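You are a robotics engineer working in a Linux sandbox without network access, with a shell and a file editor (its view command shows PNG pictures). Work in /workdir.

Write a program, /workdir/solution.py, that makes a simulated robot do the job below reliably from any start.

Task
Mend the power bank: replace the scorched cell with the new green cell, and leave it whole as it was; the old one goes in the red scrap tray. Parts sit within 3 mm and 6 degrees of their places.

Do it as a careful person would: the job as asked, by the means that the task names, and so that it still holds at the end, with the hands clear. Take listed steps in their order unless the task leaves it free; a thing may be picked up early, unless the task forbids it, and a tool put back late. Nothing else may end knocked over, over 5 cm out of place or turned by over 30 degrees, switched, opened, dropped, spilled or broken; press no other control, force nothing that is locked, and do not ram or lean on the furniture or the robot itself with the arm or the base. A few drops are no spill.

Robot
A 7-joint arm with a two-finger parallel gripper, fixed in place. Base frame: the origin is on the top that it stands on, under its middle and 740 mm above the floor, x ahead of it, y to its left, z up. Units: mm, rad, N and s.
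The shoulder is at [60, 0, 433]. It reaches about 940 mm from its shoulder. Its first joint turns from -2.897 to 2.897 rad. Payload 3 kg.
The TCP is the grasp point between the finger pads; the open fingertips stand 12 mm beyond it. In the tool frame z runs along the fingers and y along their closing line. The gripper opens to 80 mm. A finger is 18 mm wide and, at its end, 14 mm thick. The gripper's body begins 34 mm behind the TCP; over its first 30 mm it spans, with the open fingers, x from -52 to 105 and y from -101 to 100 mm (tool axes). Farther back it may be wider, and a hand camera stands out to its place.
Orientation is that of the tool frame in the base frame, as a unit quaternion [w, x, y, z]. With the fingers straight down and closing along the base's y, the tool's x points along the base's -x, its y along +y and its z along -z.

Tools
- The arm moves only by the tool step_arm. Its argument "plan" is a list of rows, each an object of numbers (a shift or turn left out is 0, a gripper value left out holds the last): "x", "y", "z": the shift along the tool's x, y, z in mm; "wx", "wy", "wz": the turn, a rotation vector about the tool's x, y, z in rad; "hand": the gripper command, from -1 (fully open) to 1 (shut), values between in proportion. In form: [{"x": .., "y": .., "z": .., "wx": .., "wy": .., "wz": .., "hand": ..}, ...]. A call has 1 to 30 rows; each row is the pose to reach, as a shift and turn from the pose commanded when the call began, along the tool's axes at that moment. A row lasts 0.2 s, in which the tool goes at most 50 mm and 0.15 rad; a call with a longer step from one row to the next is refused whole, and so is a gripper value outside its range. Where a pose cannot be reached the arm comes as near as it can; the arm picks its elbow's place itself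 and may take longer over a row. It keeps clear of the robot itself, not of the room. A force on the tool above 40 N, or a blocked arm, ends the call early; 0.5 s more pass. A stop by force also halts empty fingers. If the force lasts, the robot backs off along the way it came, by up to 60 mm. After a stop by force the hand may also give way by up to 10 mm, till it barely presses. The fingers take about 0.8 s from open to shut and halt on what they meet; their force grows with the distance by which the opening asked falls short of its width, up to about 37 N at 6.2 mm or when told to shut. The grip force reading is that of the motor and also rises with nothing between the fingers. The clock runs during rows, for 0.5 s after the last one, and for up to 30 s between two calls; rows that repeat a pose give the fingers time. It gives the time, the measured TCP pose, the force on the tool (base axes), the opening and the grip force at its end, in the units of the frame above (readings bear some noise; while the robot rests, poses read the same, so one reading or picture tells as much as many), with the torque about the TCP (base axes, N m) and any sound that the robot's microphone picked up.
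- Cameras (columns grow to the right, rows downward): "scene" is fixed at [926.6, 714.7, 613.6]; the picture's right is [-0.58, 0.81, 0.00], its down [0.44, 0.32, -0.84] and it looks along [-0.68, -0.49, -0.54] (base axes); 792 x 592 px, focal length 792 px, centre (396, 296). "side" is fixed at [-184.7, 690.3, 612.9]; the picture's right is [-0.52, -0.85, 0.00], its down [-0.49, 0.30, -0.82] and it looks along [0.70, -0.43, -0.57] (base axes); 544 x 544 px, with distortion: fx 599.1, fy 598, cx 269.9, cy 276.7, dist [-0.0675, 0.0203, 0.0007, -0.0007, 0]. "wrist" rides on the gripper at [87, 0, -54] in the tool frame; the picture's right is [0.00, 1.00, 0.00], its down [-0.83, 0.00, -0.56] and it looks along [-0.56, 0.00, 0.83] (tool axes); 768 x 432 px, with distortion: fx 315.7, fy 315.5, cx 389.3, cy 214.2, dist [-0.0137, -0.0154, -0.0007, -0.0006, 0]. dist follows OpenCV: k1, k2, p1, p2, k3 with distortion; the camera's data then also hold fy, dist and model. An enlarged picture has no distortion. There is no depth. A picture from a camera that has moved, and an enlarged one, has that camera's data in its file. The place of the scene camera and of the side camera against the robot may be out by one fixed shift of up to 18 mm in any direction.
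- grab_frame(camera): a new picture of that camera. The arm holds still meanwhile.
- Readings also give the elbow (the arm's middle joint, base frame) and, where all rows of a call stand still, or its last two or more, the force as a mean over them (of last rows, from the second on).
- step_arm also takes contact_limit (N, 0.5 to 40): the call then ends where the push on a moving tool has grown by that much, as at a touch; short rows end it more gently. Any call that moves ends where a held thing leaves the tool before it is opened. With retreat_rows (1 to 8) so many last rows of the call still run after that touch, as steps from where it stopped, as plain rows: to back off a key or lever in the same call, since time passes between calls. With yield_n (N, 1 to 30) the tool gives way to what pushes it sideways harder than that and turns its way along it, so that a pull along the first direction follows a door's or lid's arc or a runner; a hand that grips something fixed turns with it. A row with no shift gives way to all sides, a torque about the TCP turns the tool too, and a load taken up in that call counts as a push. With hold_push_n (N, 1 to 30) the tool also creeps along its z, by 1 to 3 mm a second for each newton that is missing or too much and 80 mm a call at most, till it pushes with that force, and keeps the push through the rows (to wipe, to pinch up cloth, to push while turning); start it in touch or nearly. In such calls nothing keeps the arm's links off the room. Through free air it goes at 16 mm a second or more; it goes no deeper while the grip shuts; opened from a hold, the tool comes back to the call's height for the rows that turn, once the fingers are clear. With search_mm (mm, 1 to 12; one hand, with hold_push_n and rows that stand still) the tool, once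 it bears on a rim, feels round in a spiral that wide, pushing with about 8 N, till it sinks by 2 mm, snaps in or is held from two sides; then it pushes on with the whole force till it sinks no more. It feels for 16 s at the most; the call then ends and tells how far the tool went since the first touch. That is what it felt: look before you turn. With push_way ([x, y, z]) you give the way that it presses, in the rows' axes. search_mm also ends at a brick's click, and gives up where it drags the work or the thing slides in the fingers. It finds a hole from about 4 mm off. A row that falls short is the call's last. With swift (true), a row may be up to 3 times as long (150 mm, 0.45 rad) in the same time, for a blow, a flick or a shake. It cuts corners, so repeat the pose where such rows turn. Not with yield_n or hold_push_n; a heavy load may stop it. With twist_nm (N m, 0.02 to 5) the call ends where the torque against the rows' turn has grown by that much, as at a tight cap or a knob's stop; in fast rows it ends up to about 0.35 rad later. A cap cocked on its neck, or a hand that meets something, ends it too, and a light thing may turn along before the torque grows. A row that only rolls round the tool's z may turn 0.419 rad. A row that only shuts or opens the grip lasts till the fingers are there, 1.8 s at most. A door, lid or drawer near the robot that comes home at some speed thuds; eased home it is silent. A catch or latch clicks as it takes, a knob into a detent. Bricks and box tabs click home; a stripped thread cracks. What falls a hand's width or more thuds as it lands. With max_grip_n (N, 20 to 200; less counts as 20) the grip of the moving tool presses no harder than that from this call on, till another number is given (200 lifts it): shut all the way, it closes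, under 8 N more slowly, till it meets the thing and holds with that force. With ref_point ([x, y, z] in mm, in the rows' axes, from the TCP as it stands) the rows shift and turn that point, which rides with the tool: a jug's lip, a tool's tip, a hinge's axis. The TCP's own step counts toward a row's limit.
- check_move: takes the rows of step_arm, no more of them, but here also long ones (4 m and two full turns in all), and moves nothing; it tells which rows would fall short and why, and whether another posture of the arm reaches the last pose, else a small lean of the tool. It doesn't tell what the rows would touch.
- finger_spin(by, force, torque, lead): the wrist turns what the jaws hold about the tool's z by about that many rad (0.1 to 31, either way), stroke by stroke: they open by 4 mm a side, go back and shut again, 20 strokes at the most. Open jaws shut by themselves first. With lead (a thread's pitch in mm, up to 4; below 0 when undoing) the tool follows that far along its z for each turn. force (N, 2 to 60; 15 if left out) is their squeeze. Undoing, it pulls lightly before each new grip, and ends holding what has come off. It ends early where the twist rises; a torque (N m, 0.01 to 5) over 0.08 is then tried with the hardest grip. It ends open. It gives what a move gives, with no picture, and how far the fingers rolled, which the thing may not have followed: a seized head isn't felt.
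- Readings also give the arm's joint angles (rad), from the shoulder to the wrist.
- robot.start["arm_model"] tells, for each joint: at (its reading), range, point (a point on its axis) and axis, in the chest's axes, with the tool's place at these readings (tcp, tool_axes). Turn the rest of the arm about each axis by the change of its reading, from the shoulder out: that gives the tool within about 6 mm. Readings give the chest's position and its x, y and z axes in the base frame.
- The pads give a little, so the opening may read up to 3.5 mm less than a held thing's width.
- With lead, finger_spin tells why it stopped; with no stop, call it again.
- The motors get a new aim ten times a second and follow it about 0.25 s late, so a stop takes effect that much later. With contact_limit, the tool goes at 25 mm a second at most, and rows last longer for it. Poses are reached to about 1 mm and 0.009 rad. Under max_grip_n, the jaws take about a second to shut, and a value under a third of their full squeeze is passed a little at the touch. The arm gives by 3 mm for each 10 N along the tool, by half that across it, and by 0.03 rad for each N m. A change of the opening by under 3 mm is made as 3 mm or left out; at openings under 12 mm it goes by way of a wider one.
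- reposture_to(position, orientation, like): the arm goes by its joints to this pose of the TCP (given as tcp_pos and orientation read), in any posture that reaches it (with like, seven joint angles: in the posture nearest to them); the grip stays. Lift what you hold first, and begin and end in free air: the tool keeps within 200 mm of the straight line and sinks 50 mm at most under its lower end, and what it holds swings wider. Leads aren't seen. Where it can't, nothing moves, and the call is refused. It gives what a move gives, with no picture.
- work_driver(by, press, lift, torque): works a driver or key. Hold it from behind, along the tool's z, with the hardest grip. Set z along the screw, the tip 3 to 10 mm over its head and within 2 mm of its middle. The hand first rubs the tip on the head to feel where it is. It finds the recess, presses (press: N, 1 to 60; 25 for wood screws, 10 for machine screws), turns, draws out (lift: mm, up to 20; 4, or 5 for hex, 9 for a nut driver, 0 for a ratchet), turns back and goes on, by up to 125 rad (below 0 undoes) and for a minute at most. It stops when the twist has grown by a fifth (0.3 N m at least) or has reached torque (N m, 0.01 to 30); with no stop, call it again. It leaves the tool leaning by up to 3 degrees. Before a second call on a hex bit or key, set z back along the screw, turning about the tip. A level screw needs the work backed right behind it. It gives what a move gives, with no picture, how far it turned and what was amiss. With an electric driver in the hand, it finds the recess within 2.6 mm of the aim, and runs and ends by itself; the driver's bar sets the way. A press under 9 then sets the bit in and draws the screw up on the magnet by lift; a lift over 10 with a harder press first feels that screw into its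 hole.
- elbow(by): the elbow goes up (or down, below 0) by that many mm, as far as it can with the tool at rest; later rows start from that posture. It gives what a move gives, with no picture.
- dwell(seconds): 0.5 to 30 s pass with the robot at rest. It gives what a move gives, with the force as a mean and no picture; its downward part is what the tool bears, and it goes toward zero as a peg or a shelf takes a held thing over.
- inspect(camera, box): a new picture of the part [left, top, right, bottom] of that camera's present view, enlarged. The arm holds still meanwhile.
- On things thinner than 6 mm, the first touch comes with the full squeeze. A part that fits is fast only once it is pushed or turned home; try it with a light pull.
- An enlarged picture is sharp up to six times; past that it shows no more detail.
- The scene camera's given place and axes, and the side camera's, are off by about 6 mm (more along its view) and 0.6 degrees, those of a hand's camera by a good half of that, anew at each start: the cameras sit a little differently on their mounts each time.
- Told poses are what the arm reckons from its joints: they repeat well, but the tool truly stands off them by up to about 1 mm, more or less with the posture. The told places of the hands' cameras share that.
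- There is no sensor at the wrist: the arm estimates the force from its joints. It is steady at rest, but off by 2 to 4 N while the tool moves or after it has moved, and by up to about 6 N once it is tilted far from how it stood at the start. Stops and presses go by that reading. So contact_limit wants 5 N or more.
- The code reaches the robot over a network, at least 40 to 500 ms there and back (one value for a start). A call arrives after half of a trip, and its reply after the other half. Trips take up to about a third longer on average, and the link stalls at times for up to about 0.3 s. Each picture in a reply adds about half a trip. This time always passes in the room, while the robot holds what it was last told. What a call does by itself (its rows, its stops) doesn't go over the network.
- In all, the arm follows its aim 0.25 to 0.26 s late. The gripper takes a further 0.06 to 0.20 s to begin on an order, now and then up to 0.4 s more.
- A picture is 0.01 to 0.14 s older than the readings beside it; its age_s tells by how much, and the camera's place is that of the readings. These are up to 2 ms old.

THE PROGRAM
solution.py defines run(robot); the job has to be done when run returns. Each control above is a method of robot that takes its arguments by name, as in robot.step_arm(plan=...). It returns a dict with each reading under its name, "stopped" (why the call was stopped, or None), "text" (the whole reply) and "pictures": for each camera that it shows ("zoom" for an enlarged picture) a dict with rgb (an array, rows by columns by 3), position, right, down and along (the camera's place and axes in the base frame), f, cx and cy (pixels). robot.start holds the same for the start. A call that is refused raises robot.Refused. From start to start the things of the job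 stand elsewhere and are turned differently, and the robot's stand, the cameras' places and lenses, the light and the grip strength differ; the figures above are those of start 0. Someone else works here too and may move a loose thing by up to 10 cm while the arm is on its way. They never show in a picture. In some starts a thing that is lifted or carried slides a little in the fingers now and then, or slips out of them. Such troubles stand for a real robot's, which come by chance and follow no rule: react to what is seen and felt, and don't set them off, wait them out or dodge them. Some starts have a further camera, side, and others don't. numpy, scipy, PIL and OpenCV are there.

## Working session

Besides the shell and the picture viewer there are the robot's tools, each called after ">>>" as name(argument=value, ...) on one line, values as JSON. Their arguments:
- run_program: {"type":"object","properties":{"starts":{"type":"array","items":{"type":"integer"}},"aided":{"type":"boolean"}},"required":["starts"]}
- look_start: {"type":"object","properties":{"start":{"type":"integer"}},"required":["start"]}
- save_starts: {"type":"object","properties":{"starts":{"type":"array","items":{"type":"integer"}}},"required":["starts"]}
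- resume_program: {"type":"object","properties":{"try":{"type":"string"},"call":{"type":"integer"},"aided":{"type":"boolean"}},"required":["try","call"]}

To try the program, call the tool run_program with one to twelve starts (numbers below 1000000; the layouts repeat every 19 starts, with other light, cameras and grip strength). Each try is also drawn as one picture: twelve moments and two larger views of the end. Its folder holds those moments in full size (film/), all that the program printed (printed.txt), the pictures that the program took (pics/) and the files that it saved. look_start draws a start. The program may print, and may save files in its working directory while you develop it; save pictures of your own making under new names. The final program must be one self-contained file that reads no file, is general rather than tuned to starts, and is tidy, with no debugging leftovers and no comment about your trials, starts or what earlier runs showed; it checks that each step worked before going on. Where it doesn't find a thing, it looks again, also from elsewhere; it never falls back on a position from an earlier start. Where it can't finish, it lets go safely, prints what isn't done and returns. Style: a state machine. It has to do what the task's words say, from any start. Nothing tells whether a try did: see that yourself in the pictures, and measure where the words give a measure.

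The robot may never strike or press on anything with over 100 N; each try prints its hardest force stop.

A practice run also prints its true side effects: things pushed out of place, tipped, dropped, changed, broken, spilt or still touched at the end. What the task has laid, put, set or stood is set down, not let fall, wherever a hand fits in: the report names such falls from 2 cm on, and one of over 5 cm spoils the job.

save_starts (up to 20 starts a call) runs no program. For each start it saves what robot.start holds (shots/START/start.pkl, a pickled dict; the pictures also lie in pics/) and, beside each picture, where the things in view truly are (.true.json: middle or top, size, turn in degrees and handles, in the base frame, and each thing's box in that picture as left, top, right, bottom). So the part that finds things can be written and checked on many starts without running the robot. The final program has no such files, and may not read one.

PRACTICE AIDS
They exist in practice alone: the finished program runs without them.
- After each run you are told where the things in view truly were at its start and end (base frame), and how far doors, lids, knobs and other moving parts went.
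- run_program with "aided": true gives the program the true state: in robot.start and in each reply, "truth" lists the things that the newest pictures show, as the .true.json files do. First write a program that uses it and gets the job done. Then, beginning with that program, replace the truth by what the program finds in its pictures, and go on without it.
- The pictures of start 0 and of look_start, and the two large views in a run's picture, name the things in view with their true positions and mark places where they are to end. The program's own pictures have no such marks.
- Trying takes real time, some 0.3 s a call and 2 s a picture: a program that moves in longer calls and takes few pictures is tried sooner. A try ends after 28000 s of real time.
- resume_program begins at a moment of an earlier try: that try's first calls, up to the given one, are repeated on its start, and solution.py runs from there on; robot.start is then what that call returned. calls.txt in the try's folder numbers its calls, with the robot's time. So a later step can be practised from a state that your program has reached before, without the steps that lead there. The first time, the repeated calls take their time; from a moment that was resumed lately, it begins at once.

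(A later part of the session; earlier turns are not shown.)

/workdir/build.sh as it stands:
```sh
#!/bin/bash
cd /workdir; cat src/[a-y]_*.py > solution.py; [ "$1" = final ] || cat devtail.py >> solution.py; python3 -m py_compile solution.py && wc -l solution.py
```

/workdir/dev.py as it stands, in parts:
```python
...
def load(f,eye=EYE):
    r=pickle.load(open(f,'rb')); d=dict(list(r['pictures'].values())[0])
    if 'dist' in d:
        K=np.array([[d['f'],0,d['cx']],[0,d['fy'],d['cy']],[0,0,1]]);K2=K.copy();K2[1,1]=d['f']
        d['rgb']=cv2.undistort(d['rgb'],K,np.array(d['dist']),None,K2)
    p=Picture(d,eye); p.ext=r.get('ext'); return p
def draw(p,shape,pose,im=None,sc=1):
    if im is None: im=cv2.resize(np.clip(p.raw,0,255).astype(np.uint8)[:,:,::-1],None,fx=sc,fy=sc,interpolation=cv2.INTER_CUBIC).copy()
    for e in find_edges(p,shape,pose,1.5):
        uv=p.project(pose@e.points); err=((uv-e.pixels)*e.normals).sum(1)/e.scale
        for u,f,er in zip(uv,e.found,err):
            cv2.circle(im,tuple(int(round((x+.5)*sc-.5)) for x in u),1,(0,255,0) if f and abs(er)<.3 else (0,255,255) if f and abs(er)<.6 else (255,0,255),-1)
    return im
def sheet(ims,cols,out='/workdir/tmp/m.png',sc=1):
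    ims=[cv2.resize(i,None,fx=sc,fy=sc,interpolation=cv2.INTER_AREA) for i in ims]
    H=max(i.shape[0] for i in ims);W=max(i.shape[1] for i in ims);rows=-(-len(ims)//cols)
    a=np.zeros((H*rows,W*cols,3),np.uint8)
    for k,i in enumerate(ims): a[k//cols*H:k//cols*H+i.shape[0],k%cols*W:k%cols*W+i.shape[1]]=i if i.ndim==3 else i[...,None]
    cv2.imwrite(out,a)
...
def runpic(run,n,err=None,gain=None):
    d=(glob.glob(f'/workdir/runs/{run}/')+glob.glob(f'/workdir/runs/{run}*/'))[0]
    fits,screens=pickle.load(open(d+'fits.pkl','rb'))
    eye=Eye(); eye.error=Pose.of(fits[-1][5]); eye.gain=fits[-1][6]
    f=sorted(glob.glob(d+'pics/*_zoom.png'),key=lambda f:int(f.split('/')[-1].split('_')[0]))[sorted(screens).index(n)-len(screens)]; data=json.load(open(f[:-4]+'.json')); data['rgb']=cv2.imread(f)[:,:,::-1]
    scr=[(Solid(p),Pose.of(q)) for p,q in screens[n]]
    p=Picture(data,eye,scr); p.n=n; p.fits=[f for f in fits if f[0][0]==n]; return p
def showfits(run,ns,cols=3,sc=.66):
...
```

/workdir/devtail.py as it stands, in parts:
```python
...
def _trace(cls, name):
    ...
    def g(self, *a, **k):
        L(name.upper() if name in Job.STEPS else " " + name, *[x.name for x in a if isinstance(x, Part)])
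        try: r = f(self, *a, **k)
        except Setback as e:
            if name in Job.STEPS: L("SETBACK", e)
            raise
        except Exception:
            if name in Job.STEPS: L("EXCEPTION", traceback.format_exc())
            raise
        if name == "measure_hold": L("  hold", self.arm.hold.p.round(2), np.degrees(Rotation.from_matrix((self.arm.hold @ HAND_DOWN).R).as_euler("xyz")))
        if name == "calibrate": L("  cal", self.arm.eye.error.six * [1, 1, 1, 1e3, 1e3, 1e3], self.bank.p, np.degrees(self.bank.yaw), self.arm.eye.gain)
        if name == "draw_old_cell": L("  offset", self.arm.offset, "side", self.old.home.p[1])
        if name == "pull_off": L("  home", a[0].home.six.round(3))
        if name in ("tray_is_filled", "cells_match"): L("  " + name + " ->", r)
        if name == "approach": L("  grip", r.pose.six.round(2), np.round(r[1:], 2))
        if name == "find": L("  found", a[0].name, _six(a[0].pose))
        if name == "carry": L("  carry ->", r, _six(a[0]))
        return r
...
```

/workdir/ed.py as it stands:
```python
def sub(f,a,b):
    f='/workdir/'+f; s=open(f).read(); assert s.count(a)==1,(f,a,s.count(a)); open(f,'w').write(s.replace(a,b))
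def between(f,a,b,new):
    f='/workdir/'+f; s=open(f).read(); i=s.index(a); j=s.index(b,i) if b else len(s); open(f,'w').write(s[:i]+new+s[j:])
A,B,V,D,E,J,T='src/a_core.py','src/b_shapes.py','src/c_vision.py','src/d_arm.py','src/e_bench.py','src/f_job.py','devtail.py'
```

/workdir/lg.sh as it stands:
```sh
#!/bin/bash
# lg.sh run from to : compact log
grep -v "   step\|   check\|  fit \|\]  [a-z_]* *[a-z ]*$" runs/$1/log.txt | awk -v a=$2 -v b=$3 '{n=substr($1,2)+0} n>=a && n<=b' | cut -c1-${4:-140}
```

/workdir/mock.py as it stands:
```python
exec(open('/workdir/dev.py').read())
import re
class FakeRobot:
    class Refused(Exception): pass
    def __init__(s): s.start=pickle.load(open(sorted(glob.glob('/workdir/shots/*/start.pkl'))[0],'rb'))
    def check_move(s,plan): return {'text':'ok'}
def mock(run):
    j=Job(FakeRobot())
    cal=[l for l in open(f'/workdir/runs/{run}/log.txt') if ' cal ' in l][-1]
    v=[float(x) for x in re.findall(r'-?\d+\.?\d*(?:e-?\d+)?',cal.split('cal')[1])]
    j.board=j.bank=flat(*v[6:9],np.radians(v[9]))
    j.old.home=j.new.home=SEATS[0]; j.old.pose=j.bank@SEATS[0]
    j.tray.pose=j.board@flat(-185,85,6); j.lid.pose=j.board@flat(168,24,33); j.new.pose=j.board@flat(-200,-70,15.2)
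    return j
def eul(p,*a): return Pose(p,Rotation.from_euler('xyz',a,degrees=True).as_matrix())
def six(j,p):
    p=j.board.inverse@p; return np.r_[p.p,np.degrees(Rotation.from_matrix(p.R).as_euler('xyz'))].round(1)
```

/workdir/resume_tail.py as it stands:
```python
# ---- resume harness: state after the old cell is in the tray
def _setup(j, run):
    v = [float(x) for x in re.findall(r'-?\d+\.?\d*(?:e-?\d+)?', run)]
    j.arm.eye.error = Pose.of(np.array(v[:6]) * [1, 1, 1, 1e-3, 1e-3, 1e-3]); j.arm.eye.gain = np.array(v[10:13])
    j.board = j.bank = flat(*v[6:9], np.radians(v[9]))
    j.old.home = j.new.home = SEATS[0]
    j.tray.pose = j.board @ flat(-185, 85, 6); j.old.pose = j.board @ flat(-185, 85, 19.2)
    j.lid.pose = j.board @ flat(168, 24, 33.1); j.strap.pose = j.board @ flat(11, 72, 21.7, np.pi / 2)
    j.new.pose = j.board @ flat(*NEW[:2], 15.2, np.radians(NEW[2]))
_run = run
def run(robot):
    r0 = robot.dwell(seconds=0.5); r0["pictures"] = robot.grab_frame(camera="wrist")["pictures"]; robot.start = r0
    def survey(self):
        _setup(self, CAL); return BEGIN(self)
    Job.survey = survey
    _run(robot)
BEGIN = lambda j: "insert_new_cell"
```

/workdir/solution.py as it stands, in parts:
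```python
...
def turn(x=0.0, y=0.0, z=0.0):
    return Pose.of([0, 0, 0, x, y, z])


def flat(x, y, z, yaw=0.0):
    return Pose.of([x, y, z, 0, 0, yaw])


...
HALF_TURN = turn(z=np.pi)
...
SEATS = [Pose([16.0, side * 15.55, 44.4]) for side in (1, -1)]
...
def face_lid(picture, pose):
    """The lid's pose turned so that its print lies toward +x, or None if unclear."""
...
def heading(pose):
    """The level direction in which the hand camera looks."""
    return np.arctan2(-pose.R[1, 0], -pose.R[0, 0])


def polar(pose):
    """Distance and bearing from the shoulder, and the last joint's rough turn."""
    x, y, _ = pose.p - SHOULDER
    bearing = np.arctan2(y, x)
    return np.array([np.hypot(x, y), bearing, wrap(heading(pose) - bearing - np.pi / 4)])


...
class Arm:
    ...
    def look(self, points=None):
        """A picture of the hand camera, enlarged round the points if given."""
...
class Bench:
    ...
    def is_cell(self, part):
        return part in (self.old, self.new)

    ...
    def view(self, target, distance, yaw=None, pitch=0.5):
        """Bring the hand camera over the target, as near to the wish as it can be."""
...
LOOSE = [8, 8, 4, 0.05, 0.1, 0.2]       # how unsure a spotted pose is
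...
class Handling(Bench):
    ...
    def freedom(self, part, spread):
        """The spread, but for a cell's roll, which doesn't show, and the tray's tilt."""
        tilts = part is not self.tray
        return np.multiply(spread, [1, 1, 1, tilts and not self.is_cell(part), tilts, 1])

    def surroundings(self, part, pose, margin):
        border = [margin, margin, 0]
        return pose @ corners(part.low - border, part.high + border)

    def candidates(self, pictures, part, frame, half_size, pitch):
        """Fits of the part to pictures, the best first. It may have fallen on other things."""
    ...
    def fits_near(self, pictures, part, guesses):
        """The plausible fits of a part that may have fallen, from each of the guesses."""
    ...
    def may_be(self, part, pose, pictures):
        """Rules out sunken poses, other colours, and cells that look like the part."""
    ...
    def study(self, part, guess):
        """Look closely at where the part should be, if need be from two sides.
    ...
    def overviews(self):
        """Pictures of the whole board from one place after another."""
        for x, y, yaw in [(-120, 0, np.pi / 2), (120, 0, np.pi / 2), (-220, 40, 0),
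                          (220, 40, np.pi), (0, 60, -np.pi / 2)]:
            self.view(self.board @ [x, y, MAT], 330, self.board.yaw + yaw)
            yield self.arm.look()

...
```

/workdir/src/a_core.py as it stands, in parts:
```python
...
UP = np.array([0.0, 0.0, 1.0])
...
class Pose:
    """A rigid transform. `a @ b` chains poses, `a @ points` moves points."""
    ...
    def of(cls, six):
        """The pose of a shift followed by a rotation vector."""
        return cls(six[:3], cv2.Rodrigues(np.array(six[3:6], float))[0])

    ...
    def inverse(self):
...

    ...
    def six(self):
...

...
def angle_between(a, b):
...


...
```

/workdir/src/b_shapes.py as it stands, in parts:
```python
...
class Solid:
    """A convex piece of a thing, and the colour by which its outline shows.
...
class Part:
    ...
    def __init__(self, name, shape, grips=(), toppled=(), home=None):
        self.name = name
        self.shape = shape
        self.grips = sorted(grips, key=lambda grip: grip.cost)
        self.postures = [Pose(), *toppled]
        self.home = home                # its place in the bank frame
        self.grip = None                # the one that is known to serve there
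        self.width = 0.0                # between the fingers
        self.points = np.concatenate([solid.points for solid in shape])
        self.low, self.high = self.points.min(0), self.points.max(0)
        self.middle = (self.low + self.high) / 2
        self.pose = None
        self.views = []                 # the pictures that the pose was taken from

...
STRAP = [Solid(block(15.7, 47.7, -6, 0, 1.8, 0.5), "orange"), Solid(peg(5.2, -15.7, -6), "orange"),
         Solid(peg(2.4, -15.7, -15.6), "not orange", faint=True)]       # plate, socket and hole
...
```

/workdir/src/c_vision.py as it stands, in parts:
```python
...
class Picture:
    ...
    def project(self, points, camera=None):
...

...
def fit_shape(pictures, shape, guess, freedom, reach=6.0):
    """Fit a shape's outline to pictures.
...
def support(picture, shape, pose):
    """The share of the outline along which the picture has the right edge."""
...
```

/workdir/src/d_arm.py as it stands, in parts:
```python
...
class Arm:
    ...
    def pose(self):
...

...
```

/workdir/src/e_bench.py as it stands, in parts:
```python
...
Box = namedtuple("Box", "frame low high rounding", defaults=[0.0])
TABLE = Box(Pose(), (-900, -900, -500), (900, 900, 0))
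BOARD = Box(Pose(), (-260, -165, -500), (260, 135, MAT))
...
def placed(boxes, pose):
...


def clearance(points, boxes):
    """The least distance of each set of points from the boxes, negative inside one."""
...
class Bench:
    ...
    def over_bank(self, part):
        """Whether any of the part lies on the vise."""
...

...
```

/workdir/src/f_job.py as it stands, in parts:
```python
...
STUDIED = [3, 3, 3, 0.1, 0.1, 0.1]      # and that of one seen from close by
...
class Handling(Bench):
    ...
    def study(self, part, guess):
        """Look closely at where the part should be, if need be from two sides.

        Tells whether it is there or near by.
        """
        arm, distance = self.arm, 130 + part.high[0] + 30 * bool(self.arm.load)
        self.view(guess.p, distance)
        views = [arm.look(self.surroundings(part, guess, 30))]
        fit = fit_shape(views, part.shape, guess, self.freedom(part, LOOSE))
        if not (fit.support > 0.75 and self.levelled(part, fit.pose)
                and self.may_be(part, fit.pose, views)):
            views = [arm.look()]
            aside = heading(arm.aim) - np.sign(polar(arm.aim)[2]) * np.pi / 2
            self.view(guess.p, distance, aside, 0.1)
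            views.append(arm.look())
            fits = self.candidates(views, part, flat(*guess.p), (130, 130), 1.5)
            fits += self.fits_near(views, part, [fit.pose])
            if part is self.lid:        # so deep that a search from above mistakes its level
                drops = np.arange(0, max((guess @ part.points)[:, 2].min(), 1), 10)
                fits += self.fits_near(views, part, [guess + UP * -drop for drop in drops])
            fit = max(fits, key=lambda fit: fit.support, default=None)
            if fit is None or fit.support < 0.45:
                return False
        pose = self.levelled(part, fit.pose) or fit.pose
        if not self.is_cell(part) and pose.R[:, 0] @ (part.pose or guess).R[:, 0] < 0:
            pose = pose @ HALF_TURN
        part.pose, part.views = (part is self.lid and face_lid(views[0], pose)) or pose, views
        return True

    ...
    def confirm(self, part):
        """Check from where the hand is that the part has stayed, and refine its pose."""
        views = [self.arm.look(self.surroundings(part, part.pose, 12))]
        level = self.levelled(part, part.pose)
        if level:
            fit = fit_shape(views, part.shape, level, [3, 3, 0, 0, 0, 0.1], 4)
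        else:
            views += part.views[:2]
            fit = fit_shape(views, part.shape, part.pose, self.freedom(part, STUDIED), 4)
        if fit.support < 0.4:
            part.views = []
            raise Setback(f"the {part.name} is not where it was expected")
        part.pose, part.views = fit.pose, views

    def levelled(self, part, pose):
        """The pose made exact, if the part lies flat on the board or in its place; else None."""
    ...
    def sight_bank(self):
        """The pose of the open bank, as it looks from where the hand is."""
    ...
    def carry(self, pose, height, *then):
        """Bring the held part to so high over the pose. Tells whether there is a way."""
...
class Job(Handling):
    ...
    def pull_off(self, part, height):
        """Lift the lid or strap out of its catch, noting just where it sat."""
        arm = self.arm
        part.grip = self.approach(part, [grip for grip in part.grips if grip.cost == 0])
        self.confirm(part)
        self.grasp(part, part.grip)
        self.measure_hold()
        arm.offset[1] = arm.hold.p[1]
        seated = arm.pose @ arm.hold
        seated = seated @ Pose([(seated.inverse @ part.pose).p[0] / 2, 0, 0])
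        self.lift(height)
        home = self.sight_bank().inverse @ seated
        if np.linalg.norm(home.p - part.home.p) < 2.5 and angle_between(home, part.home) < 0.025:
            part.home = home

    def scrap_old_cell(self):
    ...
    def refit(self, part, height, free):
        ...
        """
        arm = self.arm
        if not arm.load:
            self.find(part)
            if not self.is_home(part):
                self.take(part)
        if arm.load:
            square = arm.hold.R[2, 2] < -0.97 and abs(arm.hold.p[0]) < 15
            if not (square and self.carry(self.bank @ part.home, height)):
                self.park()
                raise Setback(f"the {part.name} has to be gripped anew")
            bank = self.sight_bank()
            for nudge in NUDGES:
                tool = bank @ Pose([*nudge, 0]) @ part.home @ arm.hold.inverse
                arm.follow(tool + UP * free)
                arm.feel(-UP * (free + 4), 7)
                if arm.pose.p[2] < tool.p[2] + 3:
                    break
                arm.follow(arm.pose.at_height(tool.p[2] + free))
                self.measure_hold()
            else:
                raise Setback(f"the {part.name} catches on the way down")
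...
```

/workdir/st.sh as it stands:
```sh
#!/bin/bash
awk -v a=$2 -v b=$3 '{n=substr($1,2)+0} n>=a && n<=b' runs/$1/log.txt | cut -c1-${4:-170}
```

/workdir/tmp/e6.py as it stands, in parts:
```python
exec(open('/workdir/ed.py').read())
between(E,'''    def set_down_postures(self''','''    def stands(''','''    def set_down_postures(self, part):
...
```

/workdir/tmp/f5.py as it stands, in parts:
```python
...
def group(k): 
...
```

```bash
cd /workdir && ./st.sh 066_start6020 119 150 260 | grep -v "  fit "; ./st.sh 066_start6006 183 202 150 | grep -v step
```

```text
[119]   found new cell [-234.95, -49.08, 15.22, 0.0, 0.0, 102.75]
[119]  take new cell
[119]  approach new cell
[121]    step 18  t 136.4 [268.7, -15.3, 69.5] F [0.1, -2.2, 0.1] T [0.24, 0.0, 0.02] w 26.0  Q [0.094, 0.478, 0.089, 2.824, 1.597, 0.103, -2.436] E [276.9, 27.9, 676.0] S 0.00
[121]   grip [-4.   -1.98  9.31  0.    3.12  0.33] [17.   24.    0.82  0.  ]
[121]  confirm new cell
[122]  grasp new cell
[123]    step 1  t 138.0 [268.8, -15.3, 69.5] F [0.3, -2.0, 0.1] T [0.23, 0.02, 0.03] w 22.9  Q [0.094, 0.478, 0.089, 2.824, 1.597, 0.103, -2.436] E [276.9, 27.9, 676.0] S 0.85
[124]    step 2  t 139.0 [264.1, -12.9, 40.8] F [-1.0, 1.2, -0.6] T [-0.14, -0.11, 0.2] w 22.9  Q [0.143, 0.618, 0.047, 2.714, 1.901, 0.113, -2.735] E [307.1, 40.0, 642.9] S 0.85
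[125]    step 6 {'contact_limit': 7} t 140.8 [260.7, -10.7, 25.7] F [-0.9, 0.7, -2.7] T [0.02, -0.13, 0.16] w 22.9  Q [0.199, 0.681, 0.003, 2.672, 1.995, 0.148, -2.815] E [317.8, 52.1, 626.9] S 1.08
[126]    step 2  t 141.8 [260.8, -10.8, 25.7] F [-0.7, -0.5, -2.6] T [0.13, -0.11, 0.23] w 22.9  Q [0.187, 0.679, 0.007, 2.676, 1.976, 0.154, -2.806] E [317.8, 49.1, 627.1] S 1.21
[127]    step 1  t 142.8 [260.8, -10.7, 25.8] F [-0.7, -0.1, -1.8] T [0.11, -0.12, 0.19] w 16.9  Q [0.187, 0.679, 0.009, 2.676, 1.974, 0.152, -2.805] E [317.8, 49.1, 627.1] S 1.20
[128]    step 2  t 143.8 [260.8, -10.8, 25.8] F [-0.7, -0.1, -2.0] T [0.09, -0.13, 0.2] w 16.9  Q [0.187, 0.679, 0.009, 2.676, 1.974, 0.152, -2.805] E [317.8, 49.1, 627.1] S 1.20
[129]    step 8  t 146.0 [261.1, -10.7, 37.3] F [-1.1, -1.9, -3.2] T [0.39, -0.09, -0.06] w 16.9  Q [0.162, 0.63, 0.033, 2.709, 1.92, 0.134, -2.751] E [309.1, 44.0, 639.9] S 1.20
[130]    step 3  t 147.2 [261.4, -11.2, 63.5] F [-2.4, -1.2, -3.7] T [0.09, -0.18, -0.04] w 16.9  Q [0.073, 0.515, 0.122, 2.798, 1.751, 0.086, -2.583] E [286.1, 27.0, 668.0] S 1.20
[130]  measure_hold
[131]   hold [-4.34  1.37 12.53] [0.   0.2  0.05]
[131]  carry
[133]    step 21  t 152.4 [441.1, -97.4, 86.4] F [-1.9, -0.4, -1.0] T [0.09, -0.03, 0.1] w 16.9  Q [-0.274, 0.771, 0.305, 2.114, 2.224, -0.579, -1.927] E [332.8, -50.9, 605.0] S 1.19
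[134]    step 8  t 153.6 [458.6, -110.8, 86.2] F [-0.3, -1.4, -1.7] T [0.19, 0.26, 0.16] w 16.9 ['out of reach, approached as far as the arm can: row 3 (row 3: joint 5, 6 at its end (1 is at the shoulder); short by 11.0 mm and 0.07 rad)'] Q [0.068, 0.84, -0.15
[134] SETBACK a pose is out of reach
[134]  back_off
[135]    step 2  t 154.8 [457.9, -110.1, 93.2] F [0.2, -1.3, -2.9] T [0.16, 0.1, -0.2] w 16.9  Q [0.066, 0.815, -0.155, 1.923, 2.843, -0.569, -2.36] E [346.1, 6.0, 590.1] S 0.00
[135]  unwind
[135] INSERT_NEW_CELL
[135]  carry
[136]    check would fall short: row 1, 2, 3 (row 1: joint 5, 6 at its end (1 is at the shoulder); short by 35.0 mm and 0.244 rad; another posture of the arm reaches
[137]    check would fall short: row 2, 3, 4 (row 2: joint 5, 6 at its end (1 is at the shoulder); short by 35.0 mm and 0.244 rad; another posture of the arm reaches
[137]   carry -> False [16.0, 15.55, 44.4, -22.0, 0.0, 0.0]
[137]  park
[137]  carry
[139]    step 7  t 157.9 [476.3, -15.9, 65.0] F [0.2, 0.2, 0.2] T [0.06, -0.05, 0.14] w 16.9  Q [-0.143, 0.796, 0.178, 1.976, 2.796, -0.398, -2.056] E [342.0, -26.2, 596.1] S 0.00
[139]  measure_hold
[140]   hold [-3.73 -0.33 12.24] [ 0.    0.23 -0.05]
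[140]   carry -> True [-72.0, 96.0, 15.22, 0.0, 0.0, 0.0]
[140]  set_down
[141]    step 2  t 159.2 [475.9, -15.3, 64.7] F [-0.5, 0.5, -0.1] T [0.09, -0.18, 0.16] w 16.9  Q [-0.14, 0.798, 0.176, 1.977, 2.798, -0.398, -2.054] E [342.1, -25.0, 596.0] S 0.00
[142]    step 7 {'contact_limit': 7} t 161.2 [476.0, -15.4, 31.8] F [-0.1, -1.5, -1.1] T [0.15, 0.01, 0.13] w 16.9  Q [-0.195, 0.887, 0.271, 1.96, 2.541, -0.379, -1.806] E [354.1, -35.0, 571.0] S 0.00
[143]    step 10 {'contact_limit': 5} t 163.1 [476.7, -15.2, 26.0] F [-1.0, -1.7, -1.4] T [0.11, -0.06, 0.12] w 16.9 ["stopped in row 7: the force on the tool changed by as much as was asked; the commanded pose now lies on the row's line, as far along as the t
[144]    step 1  t 163.9 [476.7, -15.3, 26.1] F [-1.1, -1.7, -1.4] T [0.11, -0.03, 0.11] w 16.9  Q [-0.188, 0.902, 0.267, 1.95, 2.532, -0.375, -1.798] E [355.9, -34.9, 566.0] S 0.00
[145]    step 1  t 164.9 [476.2, -15.5, 26.1] F [-1.0, -2.5, -2.4] T [0.17, -0.05, -0.03] w 31.0  Q [-0.188, 0.902, 0.267, 1.951, 2.531, -0.374, -1.798] E [356.1, -35.0, 566.8] S 0.00
[146]    step 3  t 166.1 [476.0, -14.8, 71.5] F [-0.1, 0.6, 0.3] T [-0.13, -0.04, -0.2] w 31.0  Q [-0.255, 0.796, 0.337, 2.014, 2.538, -0.436, -1.808] E [338.0, -43.9, 599.1] S 0.00
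[146] SETBACK the new cell has to be gripped anew
[146]  back_off
[147]    step 2  t 167.1 [475.5, -15.0, 82.0] F [0.5, 1.0, -0.3] T [0.02, -0.01, -0.11] w 31.0  Q [-0.271, 0.771, 0.356, 2.026, 2.543, -0.45, -1.813] E [332.9, -46.0, 606.2] S 0.00
[147]  unwind
[149]    step 7  t 169.2 [503.2, -94.2, 299.2] F [-1.6, -0.1, -2.0] T [-0.03, -0.15, -0.27] w 31.0  Q [-0.791, 0.086, 0.677, 2.32, 2.784, -0.274, -1.988] E [161.0, -29.0, 741.9] S 0.00
[150] INSERT_NEW_CELL
[150]  find new cell
[150]  study new cell
[183]   fit white [183] [167.65, 23.32, 33.1, 0.0, 0.0, -0.06] sup 0.00
[183] SETBACK the lid is not where it was expected
[183]  back_off
[184]  unwind
[184] FIT_LID
[184]  find lid
[184]  study lid
[187]   fit white [187] [167.65, 23.32, 33.1, 0.0, 0.0, -0.06] sup 0.00
[191]   fit white [188, 191] [275.16, -53.04, 41.27, -26.17, -0.51, 90.37] sup 0.29
[191]   fit white [188, 191] [275.09, -49.22, 41.53, -25.92, -0.27, 90.22] sup 0.29
[191]   fit white [188, 191] [274.91, -55.2, 41.95, -25.7, -0.37, 90.26] sup 0.29
[191]   fit white [188, 191] [270.32, -51.03, 47.85, 42.06, 0.11, 89.93] sup 0.00
[191]   fit white [188, 191] [275.39, -51.18, 40.91, -26.21, -0.34, 90.26] sup 0.29
[191]   fit white [188, 191] [195.03, 76.79, 51.35, 5.77, -19.86, -7.25] sup 0.26
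[191]   fit white [188, 191] [205.45, 78.03, 47.1, 1.99, 18.38, -2.96] sup 0.44
[191]   fit white [188, 191] [194.03, 76.61, 53.09, 6.04, -22.36, -7.57] sup 0.27
[191]   fit white [188, 191] [200.88, 72.7, 58.95, 25.58, -0.27, -5.06] sup 0.44
[191]   fit white [188, 191] [200.52, 86.91, 45.59, -30.97, 0.2, -4.82] sup 0.79
[191]   fit white [188, 191] [172.52, 90.99, 34.71, -4.35, 0.82, 84.8] sup 0.15
[191]   fit white [188, 191] [174.59, 105.06, 29.29, -0.67, 22.96, 84.13] sup 0.13
[191]   fit white [188, 191] [174.62, 110.14, 34.0, -1.25, -0.9, 84.65] sup 0.41
[191]   fit white [188, 191] [182.33, 103.73, 37.26, 22.3, 8.19, 84.39] sup 0.17
[191]   fit white [188, 191] [174.59, 110.86, 32.45, -1.43, 0.68, 84.65] sup 0.41
[191]   fit white [188, 191] [270.44, -21.16, 59.66, 2.39, -3.8, 92.63] sup 0.02
[191]   fit white [188, 191] [275.13, -17.51, 41.3, -26.18, -0.24, 90.18] sup 0.34
[191]   fit white [188, 191] [274.83, -23.11, 42.04, -25.72, -0.45, 90.3] sup 0.32
[191]   fit white [188, 191] [273.47, -23.62, 55.65, 25.2, 0.55, 89.98] sup 0.00
[191]   fit white [188, 191] [258.19, -23.6, 54.52, -35.36, -4.22, 89.85] sup 0.02
[191]   fit white [188, 191] [236.86, 129.32, 32.16, -13.6, -5.24, -6.5] sup 0.07
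[191]   fit white [188, 191] [240.79, 125.51, 34.13, 0.08, 15.36, 0.41] sup 0.08
[191]   fit white [188, 191] [236.42, 119.98, 36.92, 0.06, -16.39, 2.76] sup 0.03
[191]   fit white [188, 191] [234.18, 115.55, 28.14, 17.78, 0.91, 0.94] sup 0.00
[191]   fit white [188, 191] [236.86, 129.34, 32.14, -13.61, -5.19, -6.45] sup 0.07
[191]   fit white [188, 191] [167.65, 23.32, 33.1, 0.0, 0.0, -0.06] sup 0.00
[191]   fit white [188, 191] [167.65, 23.32, 33.1, 0.0, 0.0, -0.06] sup 0.00
[191]   found lid [200.52, 86.91, 45.59, -30.97, 0.2, -4.82]
[191]  take lid
[191]  approach lid
[193]   grip [-38.     0.     1.     0.     3.14   0.  ] [58.6  74.    2.13  0.  ]
[193]  confirm lid
[194]   fit white [194, 188, 191] [200.36, 86.93, 45.58, -30.97, -0.02, -4.98] sup 0.05
[194] SETBACK the lid is not where it was expected
[194]  back_off
[195]  unwind
[195] FIT_LID
[195]  find lid
[195]  study lid
[198]   fit white [198] [200.18, 86.23, 44.92, -30.99, -0.4, -5.11] sup 0.50
[202]   fit white [199, 202] [199.83, 80.79, 33.29, -0.62, 0.0, -5.08] sup 0.94
[202]   fit white [199, 202] [199.83, 80.79, 33.29, -0.62, 0.01, -5.08] sup 0.95
[202]   fit white [199, 202] [199.83, 80.79, 33.29, -0.61, -0.0, -5.08] sup 0.94
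[202]   fit white [199, 202] [199.68, 78.2, 31.66, 12.06, 0.05, -5.11] sup 0.49
[202]   fit white [199, 202] [199.83, 80.79, 33.3, -0.63, 0.01, -5.08] sup 0.95
[202]   fit white [199, 202] [199.83, 80.8, 33.3, -0.63, 0.01, -5.08] sup 0.95
[202]   fit white [199, 202] [199.83, 80.8, 33.3, -0.63, 0.01, -5.08] sup 0.95
[202]   found lid [199.83, 80.79, 33.1, 0.0, 0.0, -5.08]
[202]  take lid
[202]  approach lid
```

```bash
cd /workdir && cat > tmp/a.py <<'E'
exec(open('/workdir/dev.py').read())
showfits('066_start6006',[187,188,191,194,198,202],cols=3,sc=.66)
E
python3 tmp/a.py
```

```text
(no output)
```

View /workdir/tmp/m.png

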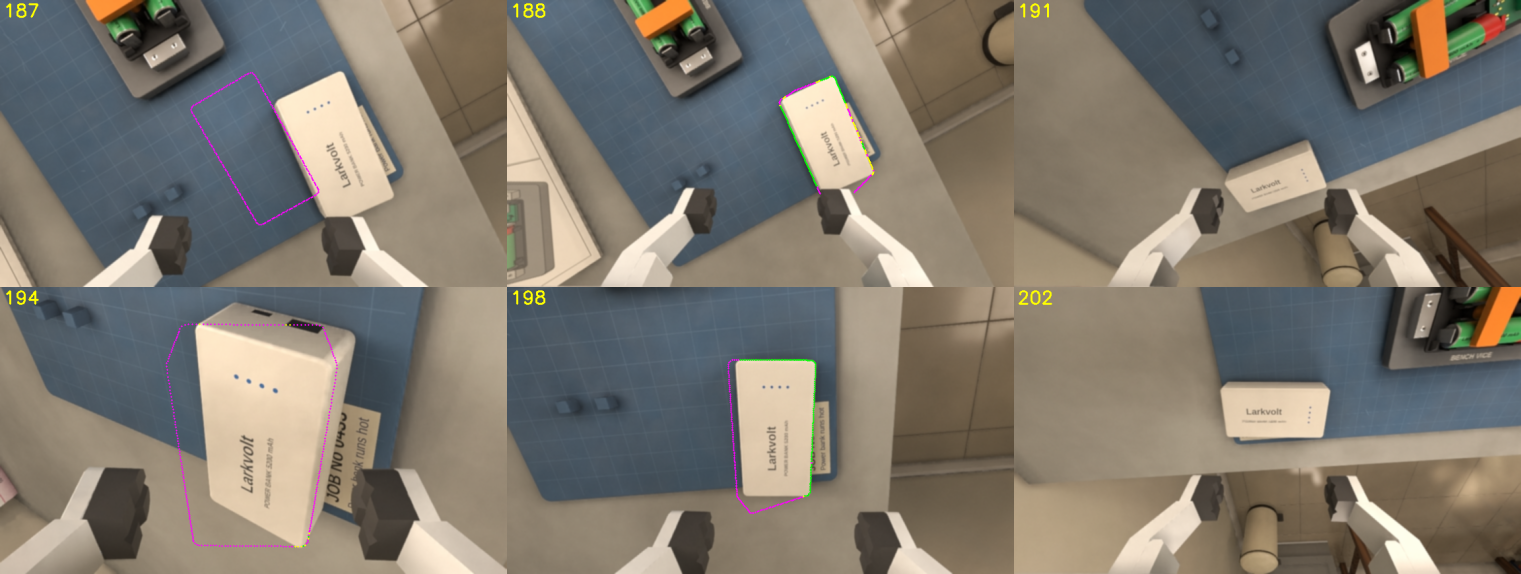

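```bash
cd /workdir && cat > tmp/e.py <<'E'
exec(open('/workdir/ed.py').read())
sub(J,"""        pose = self.levelled(part, fit.pose) or fit.pose
""","""        pose = self.levelled(part, fit.pose) or self.grounded(part, fit.pose)
""")
sub(J,"""        part.pose, part.views = fit.pose, views

    def levelled""","""        part.pose, part.views = self.grounded(part, fit.pose), views

    def grounded(self, part, pose):
        \"\"\"The pose raised a little, where the part seems sunk into what it lies on.\"\"\"
        tops = placed([BOARD, TABLE], self.board)
        if part is self.strap and not self.over_bank(self.lid) and self.lid.pose.tilt < 0.03:
            tops.append(Box(self.lid.pose, self.lid.low, self.lid.high))
        return pose + UP * np.clip(-clearance(pose @ part.points, tops), 0, 2.5)

    def levelled""")
sub(B,"""        self.grip = None                # the one that is known to serve there
""","""        self.berth = home               # that place, as the hand measured it
        self.grip = None                # the one that is known to serve there
""")
sub(J,"""        home = self.sight_bank().inverse @ seated
        if np.linalg.norm(home.p - part.home.p) < 2.5 and angle_between(home, part.home) < 0.025:
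            part.home = home
""","""        berth = self.sight_bank().inverse @ seated
        if np.linalg.norm(berth.p - part.home.p) < 2.5 and angle_between(berth, part.home) < 0.025:
            part.berth = berth
""")
sub(J,"self.carry(self.bank @ part.home, height)","self.carry(self.bank @ part.berth, height)")
sub(J,"@ part.home @ arm.hold.inverse","@ part.berth @ arm.hold.inverse")
sub(T,"a[0].home.six.round(3)","a[0].berth.six.round(3)")
E
python3 tmp/e.py; awk 'length > 100' src/*.py; grep -n "\.home" src/*.py
# distribution of the found poses of seated lid and strap against the nominal place
python3 - <<'E'
import glob,re,numpy as np
S=[];Lid=[]
for f in sorted(glob.glob('/workdir/runs/0[4-6]*/log.txt')):
    st=None;prev=''
    for l in open(f):
        m=re.match(r'\[\d+\] ([A-Z_]+)$',l.strip())
        if m: st=m.group(1)
        m=re.search(r'fit (orange|white) \[\d+\] \[(.*)\] sup (.*)',l)
        if m and st in('FIT_STRAP','FIT_LID','FINAL_CHECK') and 'study' in prev+'' : pass
        if m: last=(m.group(1),[float(x) for x in m.group(2).split(',')],float(m.group(3)))
        if 'found strap' in l and st=='FIT_STRAP' and abs(last[1][0]-31)<8 and abs(last[1][1])<8 and last[1][2]>50: S.append(last[1]+[f])
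        if 'found lid' in l and st in('FIT_LID','FINAL_CHECK') and abs(last[1][0])<8 and abs(last[1][1])<8 and last[1][2]>50: Lid.append(last[1]+[f])
for X in (S,Lid):
    a=np.array([x[:6] for x in X]); a[:,5]=(a[:,5]+90)%180-90
    print(len(a)); print(np.percentile(a,[0,1,5,50,95,99,100],axis=0).round(2))
E
```

```text
src/b_shapes.py:73:        self.home = home                # its place in the bank frame
src/e_bench.py:173:        return [self.bank @ seat for seat in SEATS if seat is not self.new.home]
src/e_bench.py:197:        local = (self.bank @ part.home).inverse @ part.pose
src/f_job.py:143:        if part.home and span(pose.p, (self.bank @ part.home).p) < 5:
src/f_job.py:144:            heights.append(part.home.p[2])
src/f_job.py:459:            part.pose = self.bank @ part.home
src/f_job.py:489:        self.old.home = self.new.home = SEATS[int(np.argmin(green))]
src/f_job.py:491:            part.pose, part.views = self.bank @ part.home, [picture]
src/f_job.py:528:        if np.linalg.norm(berth.p - part.home.p) < 2.5 and angle_between(berth, part.home) < 0.025:
src/f_job.py:571:        old.pose = self.bank @ old.home
src/f_job.py:572:        grip = self.approach(old, bay_grips(old.home))
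src/f_job.py:574:        old.pose = self.sight_bank() @ old.home
src/f_job.py:591:        seat = new.home @ lean(new.home)
144
[[ 2.972e+01 -2.960e+00  6.077e+01 -6.300e-01 -1.530e+00 -2.450e+00]
 [ 3.031e+01 -6.000e-01  6.083e+01 -5.800e-01 -1.490e+00 -1.480e+00]
 [ 3.075e+01 -3.500e-01  6.100e+01 -3.500e-01 -1.110e+00 -1.090e+00]
 [ 3.123e+01  1.400e-01  6.132e+01 -6.000e-02  8.800e-01 -9.000e-02]
 [ 3.166e+01  5.300e-01  6.163e+01  2.200e-01  1.800e+00  8.600e-01]
 [ 3.190e+01  6.100e-01  6.197e+01  3.300e-01  1.990e+00  1.440e+00]
 [ 3.208e+01  9.200e-01  7.123e+01  3.400e-01  2.270e+00  1.460e+00]]
264
[[-6.400e-01 -6.800e-01  6.226e+01 -3.900e-01 -5.600e-01 -3.100e-01]
 [-4.300e-01 -5.800e-01  6.239e+01 -3.400e-01 -4.600e-01 -2.700e-01]
 [-3.200e-01 -3.100e-01  6.252e+01 -2.700e-01 -3.300e-01 -1.500e-01]
 [ 6.000e-02  4.000e-02  6.283e+01 -6.000e-02  5.000e-02  0.000e+00]
 [ 4.000e-01  4.200e-01  6.318e+01  1.400e-01  4.600e-01  2.400e-01]
 [ 6.200e-01  6.800e-01  6.343e+01  2.500e-01  7.400e-01  3.800e-01]
 [ 3.010e+00  6.790e+00  6.353e+01  3.900e-01  7.900e-01  5.300e+00]]
```

```bash
cd /workdir && ./build.sh && cat resume_tail.py >> solution.py && cat >> solution.py <<'E'
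CAL = "[-1.35 -0.17  1.69 -6.95  2.2   5.47] [474.03 278.76  -0.84] -0.03232317184995087 [0.97 1.01 1.1 ]"; NEW = (16, 15.55, 0)
def BEGIN(j):
    j.tray.pose = j.board @ flat(-234.9, 7, 6, np.radians(93.3)); j.old.pose = j.board @ flat(-234.9, 7, 19.2, np.radians(93.3))
    j.new.pose = j.bank @ SEATS[0]; j.strap.pose = j.board @ flat(-12, 84, 6, np.pi / 2) @ turn(y=np.pi)
    j.arm.offset = np.array([0, -1.34, 1.4]); j.strap.grip = j.strap.grips[0]; j.lid.grip = j.lid.grips[0]
    return "fit_strap"
E
sed -n 262,272p runs/066_start6013/calls.txt | cut -c1-150
```

```text
1862 solution.py
262 321.3 s step_arm
263 323.4 s step_arm
264 325.4 s step_arm
265 326.3 s step_arm
266 327.5 s step_arm
267 328.8 s step_arm
268 329.9 s step_arm
269 330.1 s check_move
270 331.4 s step_arm
271 331.6 s inspect
272 331.9 s inspect
```

>>> resume_program(try="066_start6013", call=268)

```text
start 6013: the program ran to its end; ended at 513 s after 147 calls; force stops 0; side effects: none; picture: runs/067_start6013/film.png
truly, at the start (base frame, mm): green cell middle [373.0, 320.0, 15.0], turned -88.0 degrees; power bank lid middle [475.0, 280.0, 49.0], turned -180.0 degrees; red scrap tray top [240.0, 288.0, 10.0], turned -87.0 degrees; power bank leaflet middle [446.0, -37.0, 133.0], turned -172.0 degrees; clamped power bank middle [475.0, 280.0, 29.0], turned -180.0 degrees; blue job board middle [475.0, 265.0, 9.0], turned -180.0 degrees; scrap tray middle [240.0, 288.0, 19.0], turned -87.0 degrees
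truly, at the end (base frame, mm): green cell middle [491.0, 295.0, 45.0], turned -180.0 degrees; power bank lid middle [475.0, 280.0, 49.0], turned 180.0 degrees; scorched cell middle [240.0, 288.0, 19.0], turned -87.0 degrees; red scrap tray top [240.0, 288.0, 10.0], turned -87.0 degrees; clamped power bank middle [475.0, 280.0, 29.0], turned -180.0 degrees; blue job board middle [475.0, 265.0, 9.0], turned -180.0 degrees; scrap tray middle [240.0, 288.0, 19.0], turned -87.0 degrees; power bank leaflet middle [446.0, -37.0, 133.0], turned -172.0 degrees
While putting the strap back: there is no way to grip the strap.
While putting the strap back: the strap has to be gripped anew.
While putting the strap back: the strap has to be gripped anew.
The power bank is mended and the scorched cell is in the scrap tray.
```

```bash
cd /workdir && ./lg.sh 067_start6013 0 2000 150 | head -60; ./st.sh 067_start6013 0 12 150 | grep -v step
```

```text
[0] FIT_STRAP
[7]   found strap [-12.04, 84.97, 8.52, 174.23, 5.43, -90.57]
[7] SETBACK there is no way to grip the strap
[11]   found lid [168.57, 23.63, 33.1, 0.0, 0.0, -0.05]
[18]   found strap [-11.97, 84.0, 6.28, 179.72, 0.64, -90.0]
[21]   found scrap tray [-234.92, 7.23, 6.0, 0.0, 0.0, 93.38]
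[21] FIT_STRAP
[28]   found strap [-11.75, 85.95, 6.74, 179.37, 17.38, -90.04]
[30]   grip [ -6.34   0.   -14.72   0.     1.12   0.  ] [47.  56.   7.6  0. ]
[40]   hold [-11.59  -0.01  14.47] [179.54  64.52 179.5 ]
[43]   hold [-11.66   0.76  14.64] [179.62  63.97 179.58]
[43]   carry -> True [144.57, 23.65, 40.95, -89.95, 90.0, 0.0]
[49] SETBACK the strap has to be gripped anew
[49] FIT_STRAP
[56]   found strap [145.68, 16.65, 42.52, -1.69, 73.59, 88.05]
[58]   grip [-11.91   0.     2.98   0.     2.66   0.  ] [47.   56.    4.52  0.  ]
[68]   hold [-9.44  0.14  9.99] [-0.12 27.74 -0.19]
[72]   hold [-8.92 -1.28  9.09] [-0.09 27.74 -0.08]
[72]   carry -> True [-48.0, 96.0, 21.7, 0.0, 0.0, 0.0]
[78] SETBACK the strap has to be gripped anew
[79] FIT_STRAP
[82]   found strap [-48.6, 96.31, 21.7, 0.0, 0.0, -0.28]
[84]   grip [0.   0.   3.6  0.   3.14 0.  ] [47. 60.  0.  0.]
[95]   hold [-0.57 -1.42  6.02] [-1.59  0.35  0.3 ]
[98]   hold [-0.6  -1.09  5.82] [-1.64  0.19  0.05]
[98]   carry -> True [31.3, 0.0, 60.5, 0.0, 0.0, 0.0]
[109]   found strap [31.06, 0.02, 60.5, 0.0, 0.0, -0.16]
[109] FIT_LID
[112]   found lid [168.5, 23.85, 33.1, 0.0, 0.0, -0.07]
[114]   grip [  0.     0.   -10.     0.     3.14   0.  ] [58.6 74.   0.   0. ]
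[124]   hold [-0.34 -1.37 -9.29] [-0.59  0.   -0.  ]
[127]   hold [-0.04 -1.32  0.24] [2.54 0.53 0.03]
[127]   carry -> True [0.0, 0.0, 63.0, 0.0, 0.0, 0.0]
[138]   found lid [0.03, -0.18, 63.0, 0.0, 0.0, -0.08]
[138] FINAL_CHECK
[141]   found scrap tray [-235.28, 7.33, 6.0, 0.0, 0.0, 93.36]
[141]   tray_is_filled -> True
[144]   found lid [0.2, -0.11, 63.0, 0.0, 0.0, -0.07]
[0] FIT_STRAP
[0]  find strap
[0]  study strap
[3]   fit orange [3] [-11.94, 83.98, 5.45, -180.0, -0.26, -90.06] sup 0.91
[7]   fit orange [4, 7] [-11.41, 83.92, 12.26, 4.9, -1.69, 91.59] sup 0.62
[7]   fit orange [4, 7] [-11.89, 93.6, 5.13, 2.6, 74.72, 92.62] sup 0.46
[7]   fit orange [4, 7] [-12.3, 81.61, 11.12, -20.87, -60.28, 105.02] sup 0.65
[7]   fit orange [4, 7] [-12.04, 84.97, 6.02, 174.23, 5.43, -90.57] sup 0.65
[7]   fit orange [4, 7] [-11.4, 83.9, 12.28, 5.01, -1.77, 91.62] sup 0.62
[7]   fit orange [4, 7] [-11.85, 84.45, 11.09, 0.6, -0.07, 90.12] sup 0.61
[7]   fit orange [4, 7] [-15.62, 82.38, 17.26, 2.44, -7.01, 90.78] sup 0.19
[7]   fit orange [4, 7] [-27.06, 87.57, 28.09, -0.66, 68.84, 85.03] sup 0.14
[7]   fit orange [4, 7] [-23.15, 78.46, 20.07, -17.99, -66.08, 103.9] sup 0.32
[7]   fit orange [4, 7] [-22.58, 86.89, 2.62, -178.12, 19.99, -90.1] sup 0.48
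[7]   fit orange [4, 7] [-26.2, 81.6, 21.97, 21.29, -12.17, 90.26] sup 0.32
[7]   fit orange [4, 7] [-25.07, 79.75, 23.75, -21.93, -21.98, 92.15] sup 0.27
[7]   fit orange [4, 7] [5.33, 84.84, 8.11, 3.93, -20.62, 89.9] sup 0.42
[7]   fit orange [4, 7] [7.29, 92.75, 10.95, 13.57, 69.7, 105.33] sup 0.29
[7]   fit orange [4, 7] [4.88, 78.27, 18.14, 19.89, -73.15, 73.16] sup 0.21
[7]   fit orange [4, 7] [5.51, 87.15, 2.06, 168.79, 20.95, -90.36] sup 0.43
[7]   fit orange [4, 7] [7.55, 84.86, 8.1, 22.73, -18.85, 88.86] sup 0.50
[7]   fit orange [4, 7] [3.1, 84.39, 11.13, -14.36, -0.16, 83.79] sup 0.27
[7]   fit orange [4, 7] [-12.03, 84.96, 6.02, 174.24, 5.31, -90.57] sup 0.64
[7]   found strap [-12.04, 84.97, 8.52, 174.23, 5.43, -90.57]
[7]  take strap
[7]  approach strap
[7] SETBACK there is no way to grip the strap
[7]  back_off
[8]  unwind
[8]  look_round
[8]  find lid
[8]  study lid
[11]   fit white [11] [168.57, 23.63, 32.79, 0.25, -0.15, -0.05] sup 1.00
[11]   found lid [168.57, 23.63, 33.1, 0.0, 0.0, -0.05]
[11]  find strap
[11]  study strap
```

```bash
cd /workdir && cat > tmp/a.py <<'E'
exec(open('/workdir/dev.py').read())
ims=[]
for a,b in [(4,7),(25,28)]:
    pa,pb=runpic('067_start6013',a),runpic('067_start6013',b)
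    f=max([f for f in pa.fits if Pose.of(f[2]).tilt>2],key=lambda f:f[4]); pose=Pose.of(f[2])
    print([support(p,STRAP,pose) for p in (pa,pb)])
    for p in (pa,pb):
        im=draw(p,STRAP,pose,sc=4); c=(p.project(pose.p)*4).astype(int)
        ims.append(im[max(c[1]-200,0):c[1]+200,max(c[0]-250,0):c[0]+250])
sheet(ims,2)
E
python3 tmp/a.py
```

```text
[0.6470588235294118, 0.8252427184466019]
[0.8804347826086957, 0.79]
```

View /workdir/tmp/m.png

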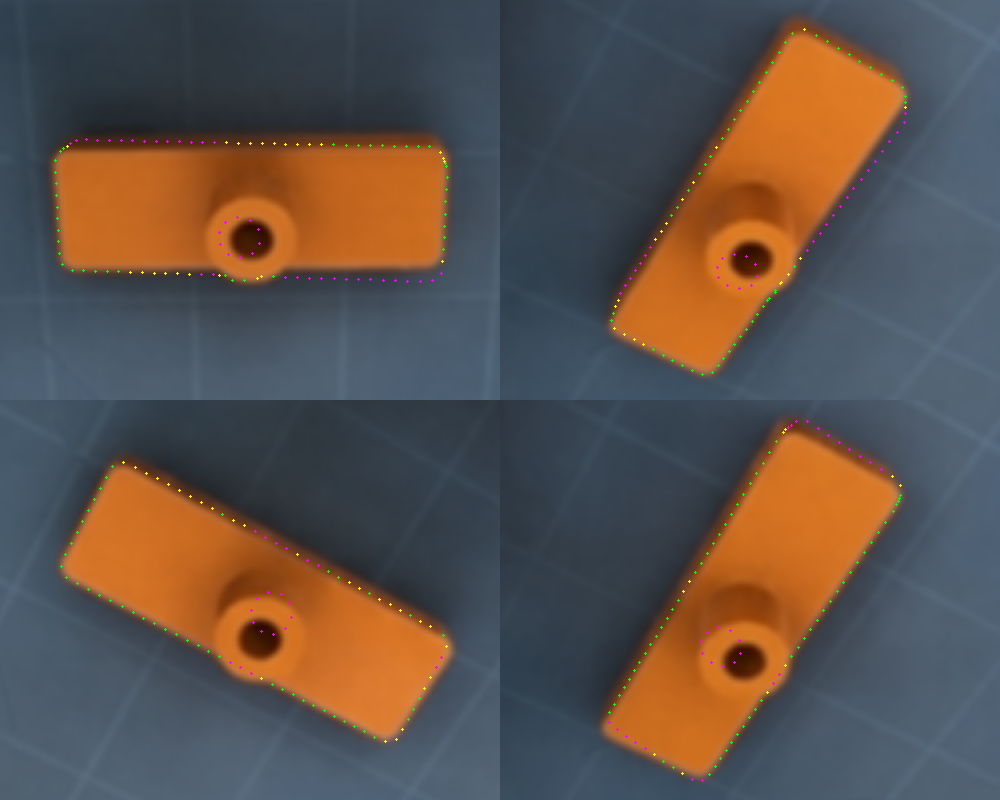

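```bash
cd /workdir && cat > tmp/a.py <<'E'
exec(open('/workdir/mock.py').read())
from multiprocessing import Pool
def one(run):
    out=[]
    lines=open(f'/workdir/runs/{run}/log.txt').read().split('\n')
    fits,screens=pickle.load(open(f'/workdir/runs/{run}/fits.pkl','rb'))
    last={}
    for i,l in enumerate(lines[:-1]):
        m=re.match(r'\[(\d+)\]   found (strap|new cell|lid)',l)
        if m: last[m.group(2)]=int(m.group(1))
        m=re.match(r'\[(\d+)\]  confirm (strap|new cell|lid)',l)
        if m and m.group(2) in last:
            a,b=last.pop(m.group(2)),int(m.group(1))+1
            fa=[f for f in fits if f[0]==[a]]; fb=[f for f in fits if f[0]==[b]]
            if not(fa and fb) or fb[0][4]<0.4 or b-a>8: continue
            pa,pb=runpic(run,a),runpic(run,b); shape=[Solid(*s) for s in fa[0][1]]
            g=Pose.of(fb[0][2]); fr=np.array(STUDIED,float)
            if m.group(2)=='new cell': fr[3]=0
            f=fit_shape([pa,pb],shape,g,fr,4); d=(g.inverse@f.pose).six
            out.append((m.group(2),f.support,fa[0][4],fb[0][4],d[2],np.degrees(np.hypot(d[3],d[4])),run,a))
    return out
runs=[d.split('/')[-1] for d in sorted(glob.glob('/workdir/runs/066_*')+glob.glob('/workdir/runs/05[56]_*'))]
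with Pool(8) as p: R=sum(p.map(one,runs),[])
for n in ('strap','new cell','lid'):
    a=np.array([r[1:6] for r in R if r[0]==n]); print(n,len(a)); print(np.percentile(a,[0,5,50,95,100],axis=0).round(2))
E
nproc; time OMP_NUM_THREADS=1 python3 tmp/a.py
```

```text
2
strap 34
[[ 0.98  1.    0.98 -1.06  0.07]
 [ 0.99  1.    0.99 -0.76  0.17]
 [ 1.    1.    1.   -0.2   0.38]
 [ 1.    1.    1.    0.29  0.55]
 [ 1.    1.    1.    0.31  0.77]]
new cell 42
[[ 0.67  0.94  0.83 -1.51  0.01]
 [ 0.88  0.96  0.88 -1.47  0.03]
 [ 0.97  0.97  0.97 -0.89  0.23]
 [ 0.97  1.    0.97 -0.11  0.59]
 [ 0.98  1.    0.98  1.23  3.09]]
lid 68
[[ 0.59  0.88  0.76 -0.57  0.02]
 [ 0.81  0.89  0.83 -0.36  0.06]
 [ 0.92  0.96  0.97  0.08  0.29]
 [ 0.98  1.    1.    0.99  1.37]
 [ 1.    1.    1.    1.32  6.08]]
real	0m13.814s
user	0m24.587s
sys	0m1.403s
```

```bash
cd /workdir && cat > tmp/e.py <<'E'
exec(open('/workdir/ed.py').read())
between(J,"    def study(self, part, guess):","    def overviews(self):",'''    def study(self, part, guess):
        """Look closely at where the part should be, if need be from two sides.

        Tells whether it is there or near by.
        """
        arm, distance = self.arm, 130 + part.high[0] + 30 * bool(self.arm.load)
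        self.view(guess.p, distance)
        views = [arm.look(self.surroundings(part, guess, 30))]
        fit = fit_shape(views, part.shape, guess, self.freedom(part, LOOSE))
        if not (fit.support > 0.75 and self.levelled(part, fit.pose)
                and self.may_be(part, fit.pose, views)):
            views = self.two_views(guess.p, distance)
            fits = self.candidates(views, part, flat(*guess.p), (130, 130), 1.5)
            fits += self.fits_near(views, part, [fit.pose])
            if part is self.lid:        # so deep that a search from above mistakes its level
                drops = np.arange(0, max((guess @ part.points)[:, 2].min(), 1), 10)
                fits += self.fits_near(views, part, [guess + UP * -drop for drop in drops])
            fit = max(fits, key=lambda fit: fit.support, default=None)
            if fit is None or fit.support < 0.45:
                return False
            if part is self.strap:      # its thin sides show only when enlarged
                close = self.two_views(fit.pose.p, distance, self.surroundings(part, fit.pose, 12))
                for finer in self.fits_near(close, part, [fit.pose]):
                    if finer.support > 0.6:
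                        fit, views = finer, close
        pose = self.levelled(part, fit.pose) or self.grounded(part, fit.pose)
        if not self.is_cell(part) and pose.R[:, 0] @ (part.pose or guess).R[:, 0] < 0:
            pose = pose @ HALF_TURN
        part.pose, part.views = (part is self.lid and face_lid(views[0], pose)) or pose, views
        return True

    def two_views(self, target, distance, region=None):
        """A picture from where the hand is, and one from a quarter turn aside."""
        arm = self.arm
        first = arm.look(region)
        self.view(target, distance, heading(arm.aim) - np.sign(polar(arm.aim)[2]) * np.pi / 2, 0.1)
        return [first, arm.look(region)]

''')
E
python3 tmp/e.py; awk 'length > 100' src/*.py; cat drops.sh; ./drops.sh '{"strap":1}' 0.3 71; tail -3 solution.py
```

```text
#!/bin/bash
# usage: drops.sh '{"lid":2}' hazard salt
cd /workdir; ./build.sh; echo "DROPS = $1; HAZARD = $2; SALT = $3" >> solution.py
1871 solution.py
    except Exception: L(traceback.format_exc()); print(traceback.format_exc()[-600:])
    pickle.dump((_fits, _screens), open("fits.pkl", "wb"))
DROPS = {"strap":1}; HAZARD = 0.3; SALT = 71
```

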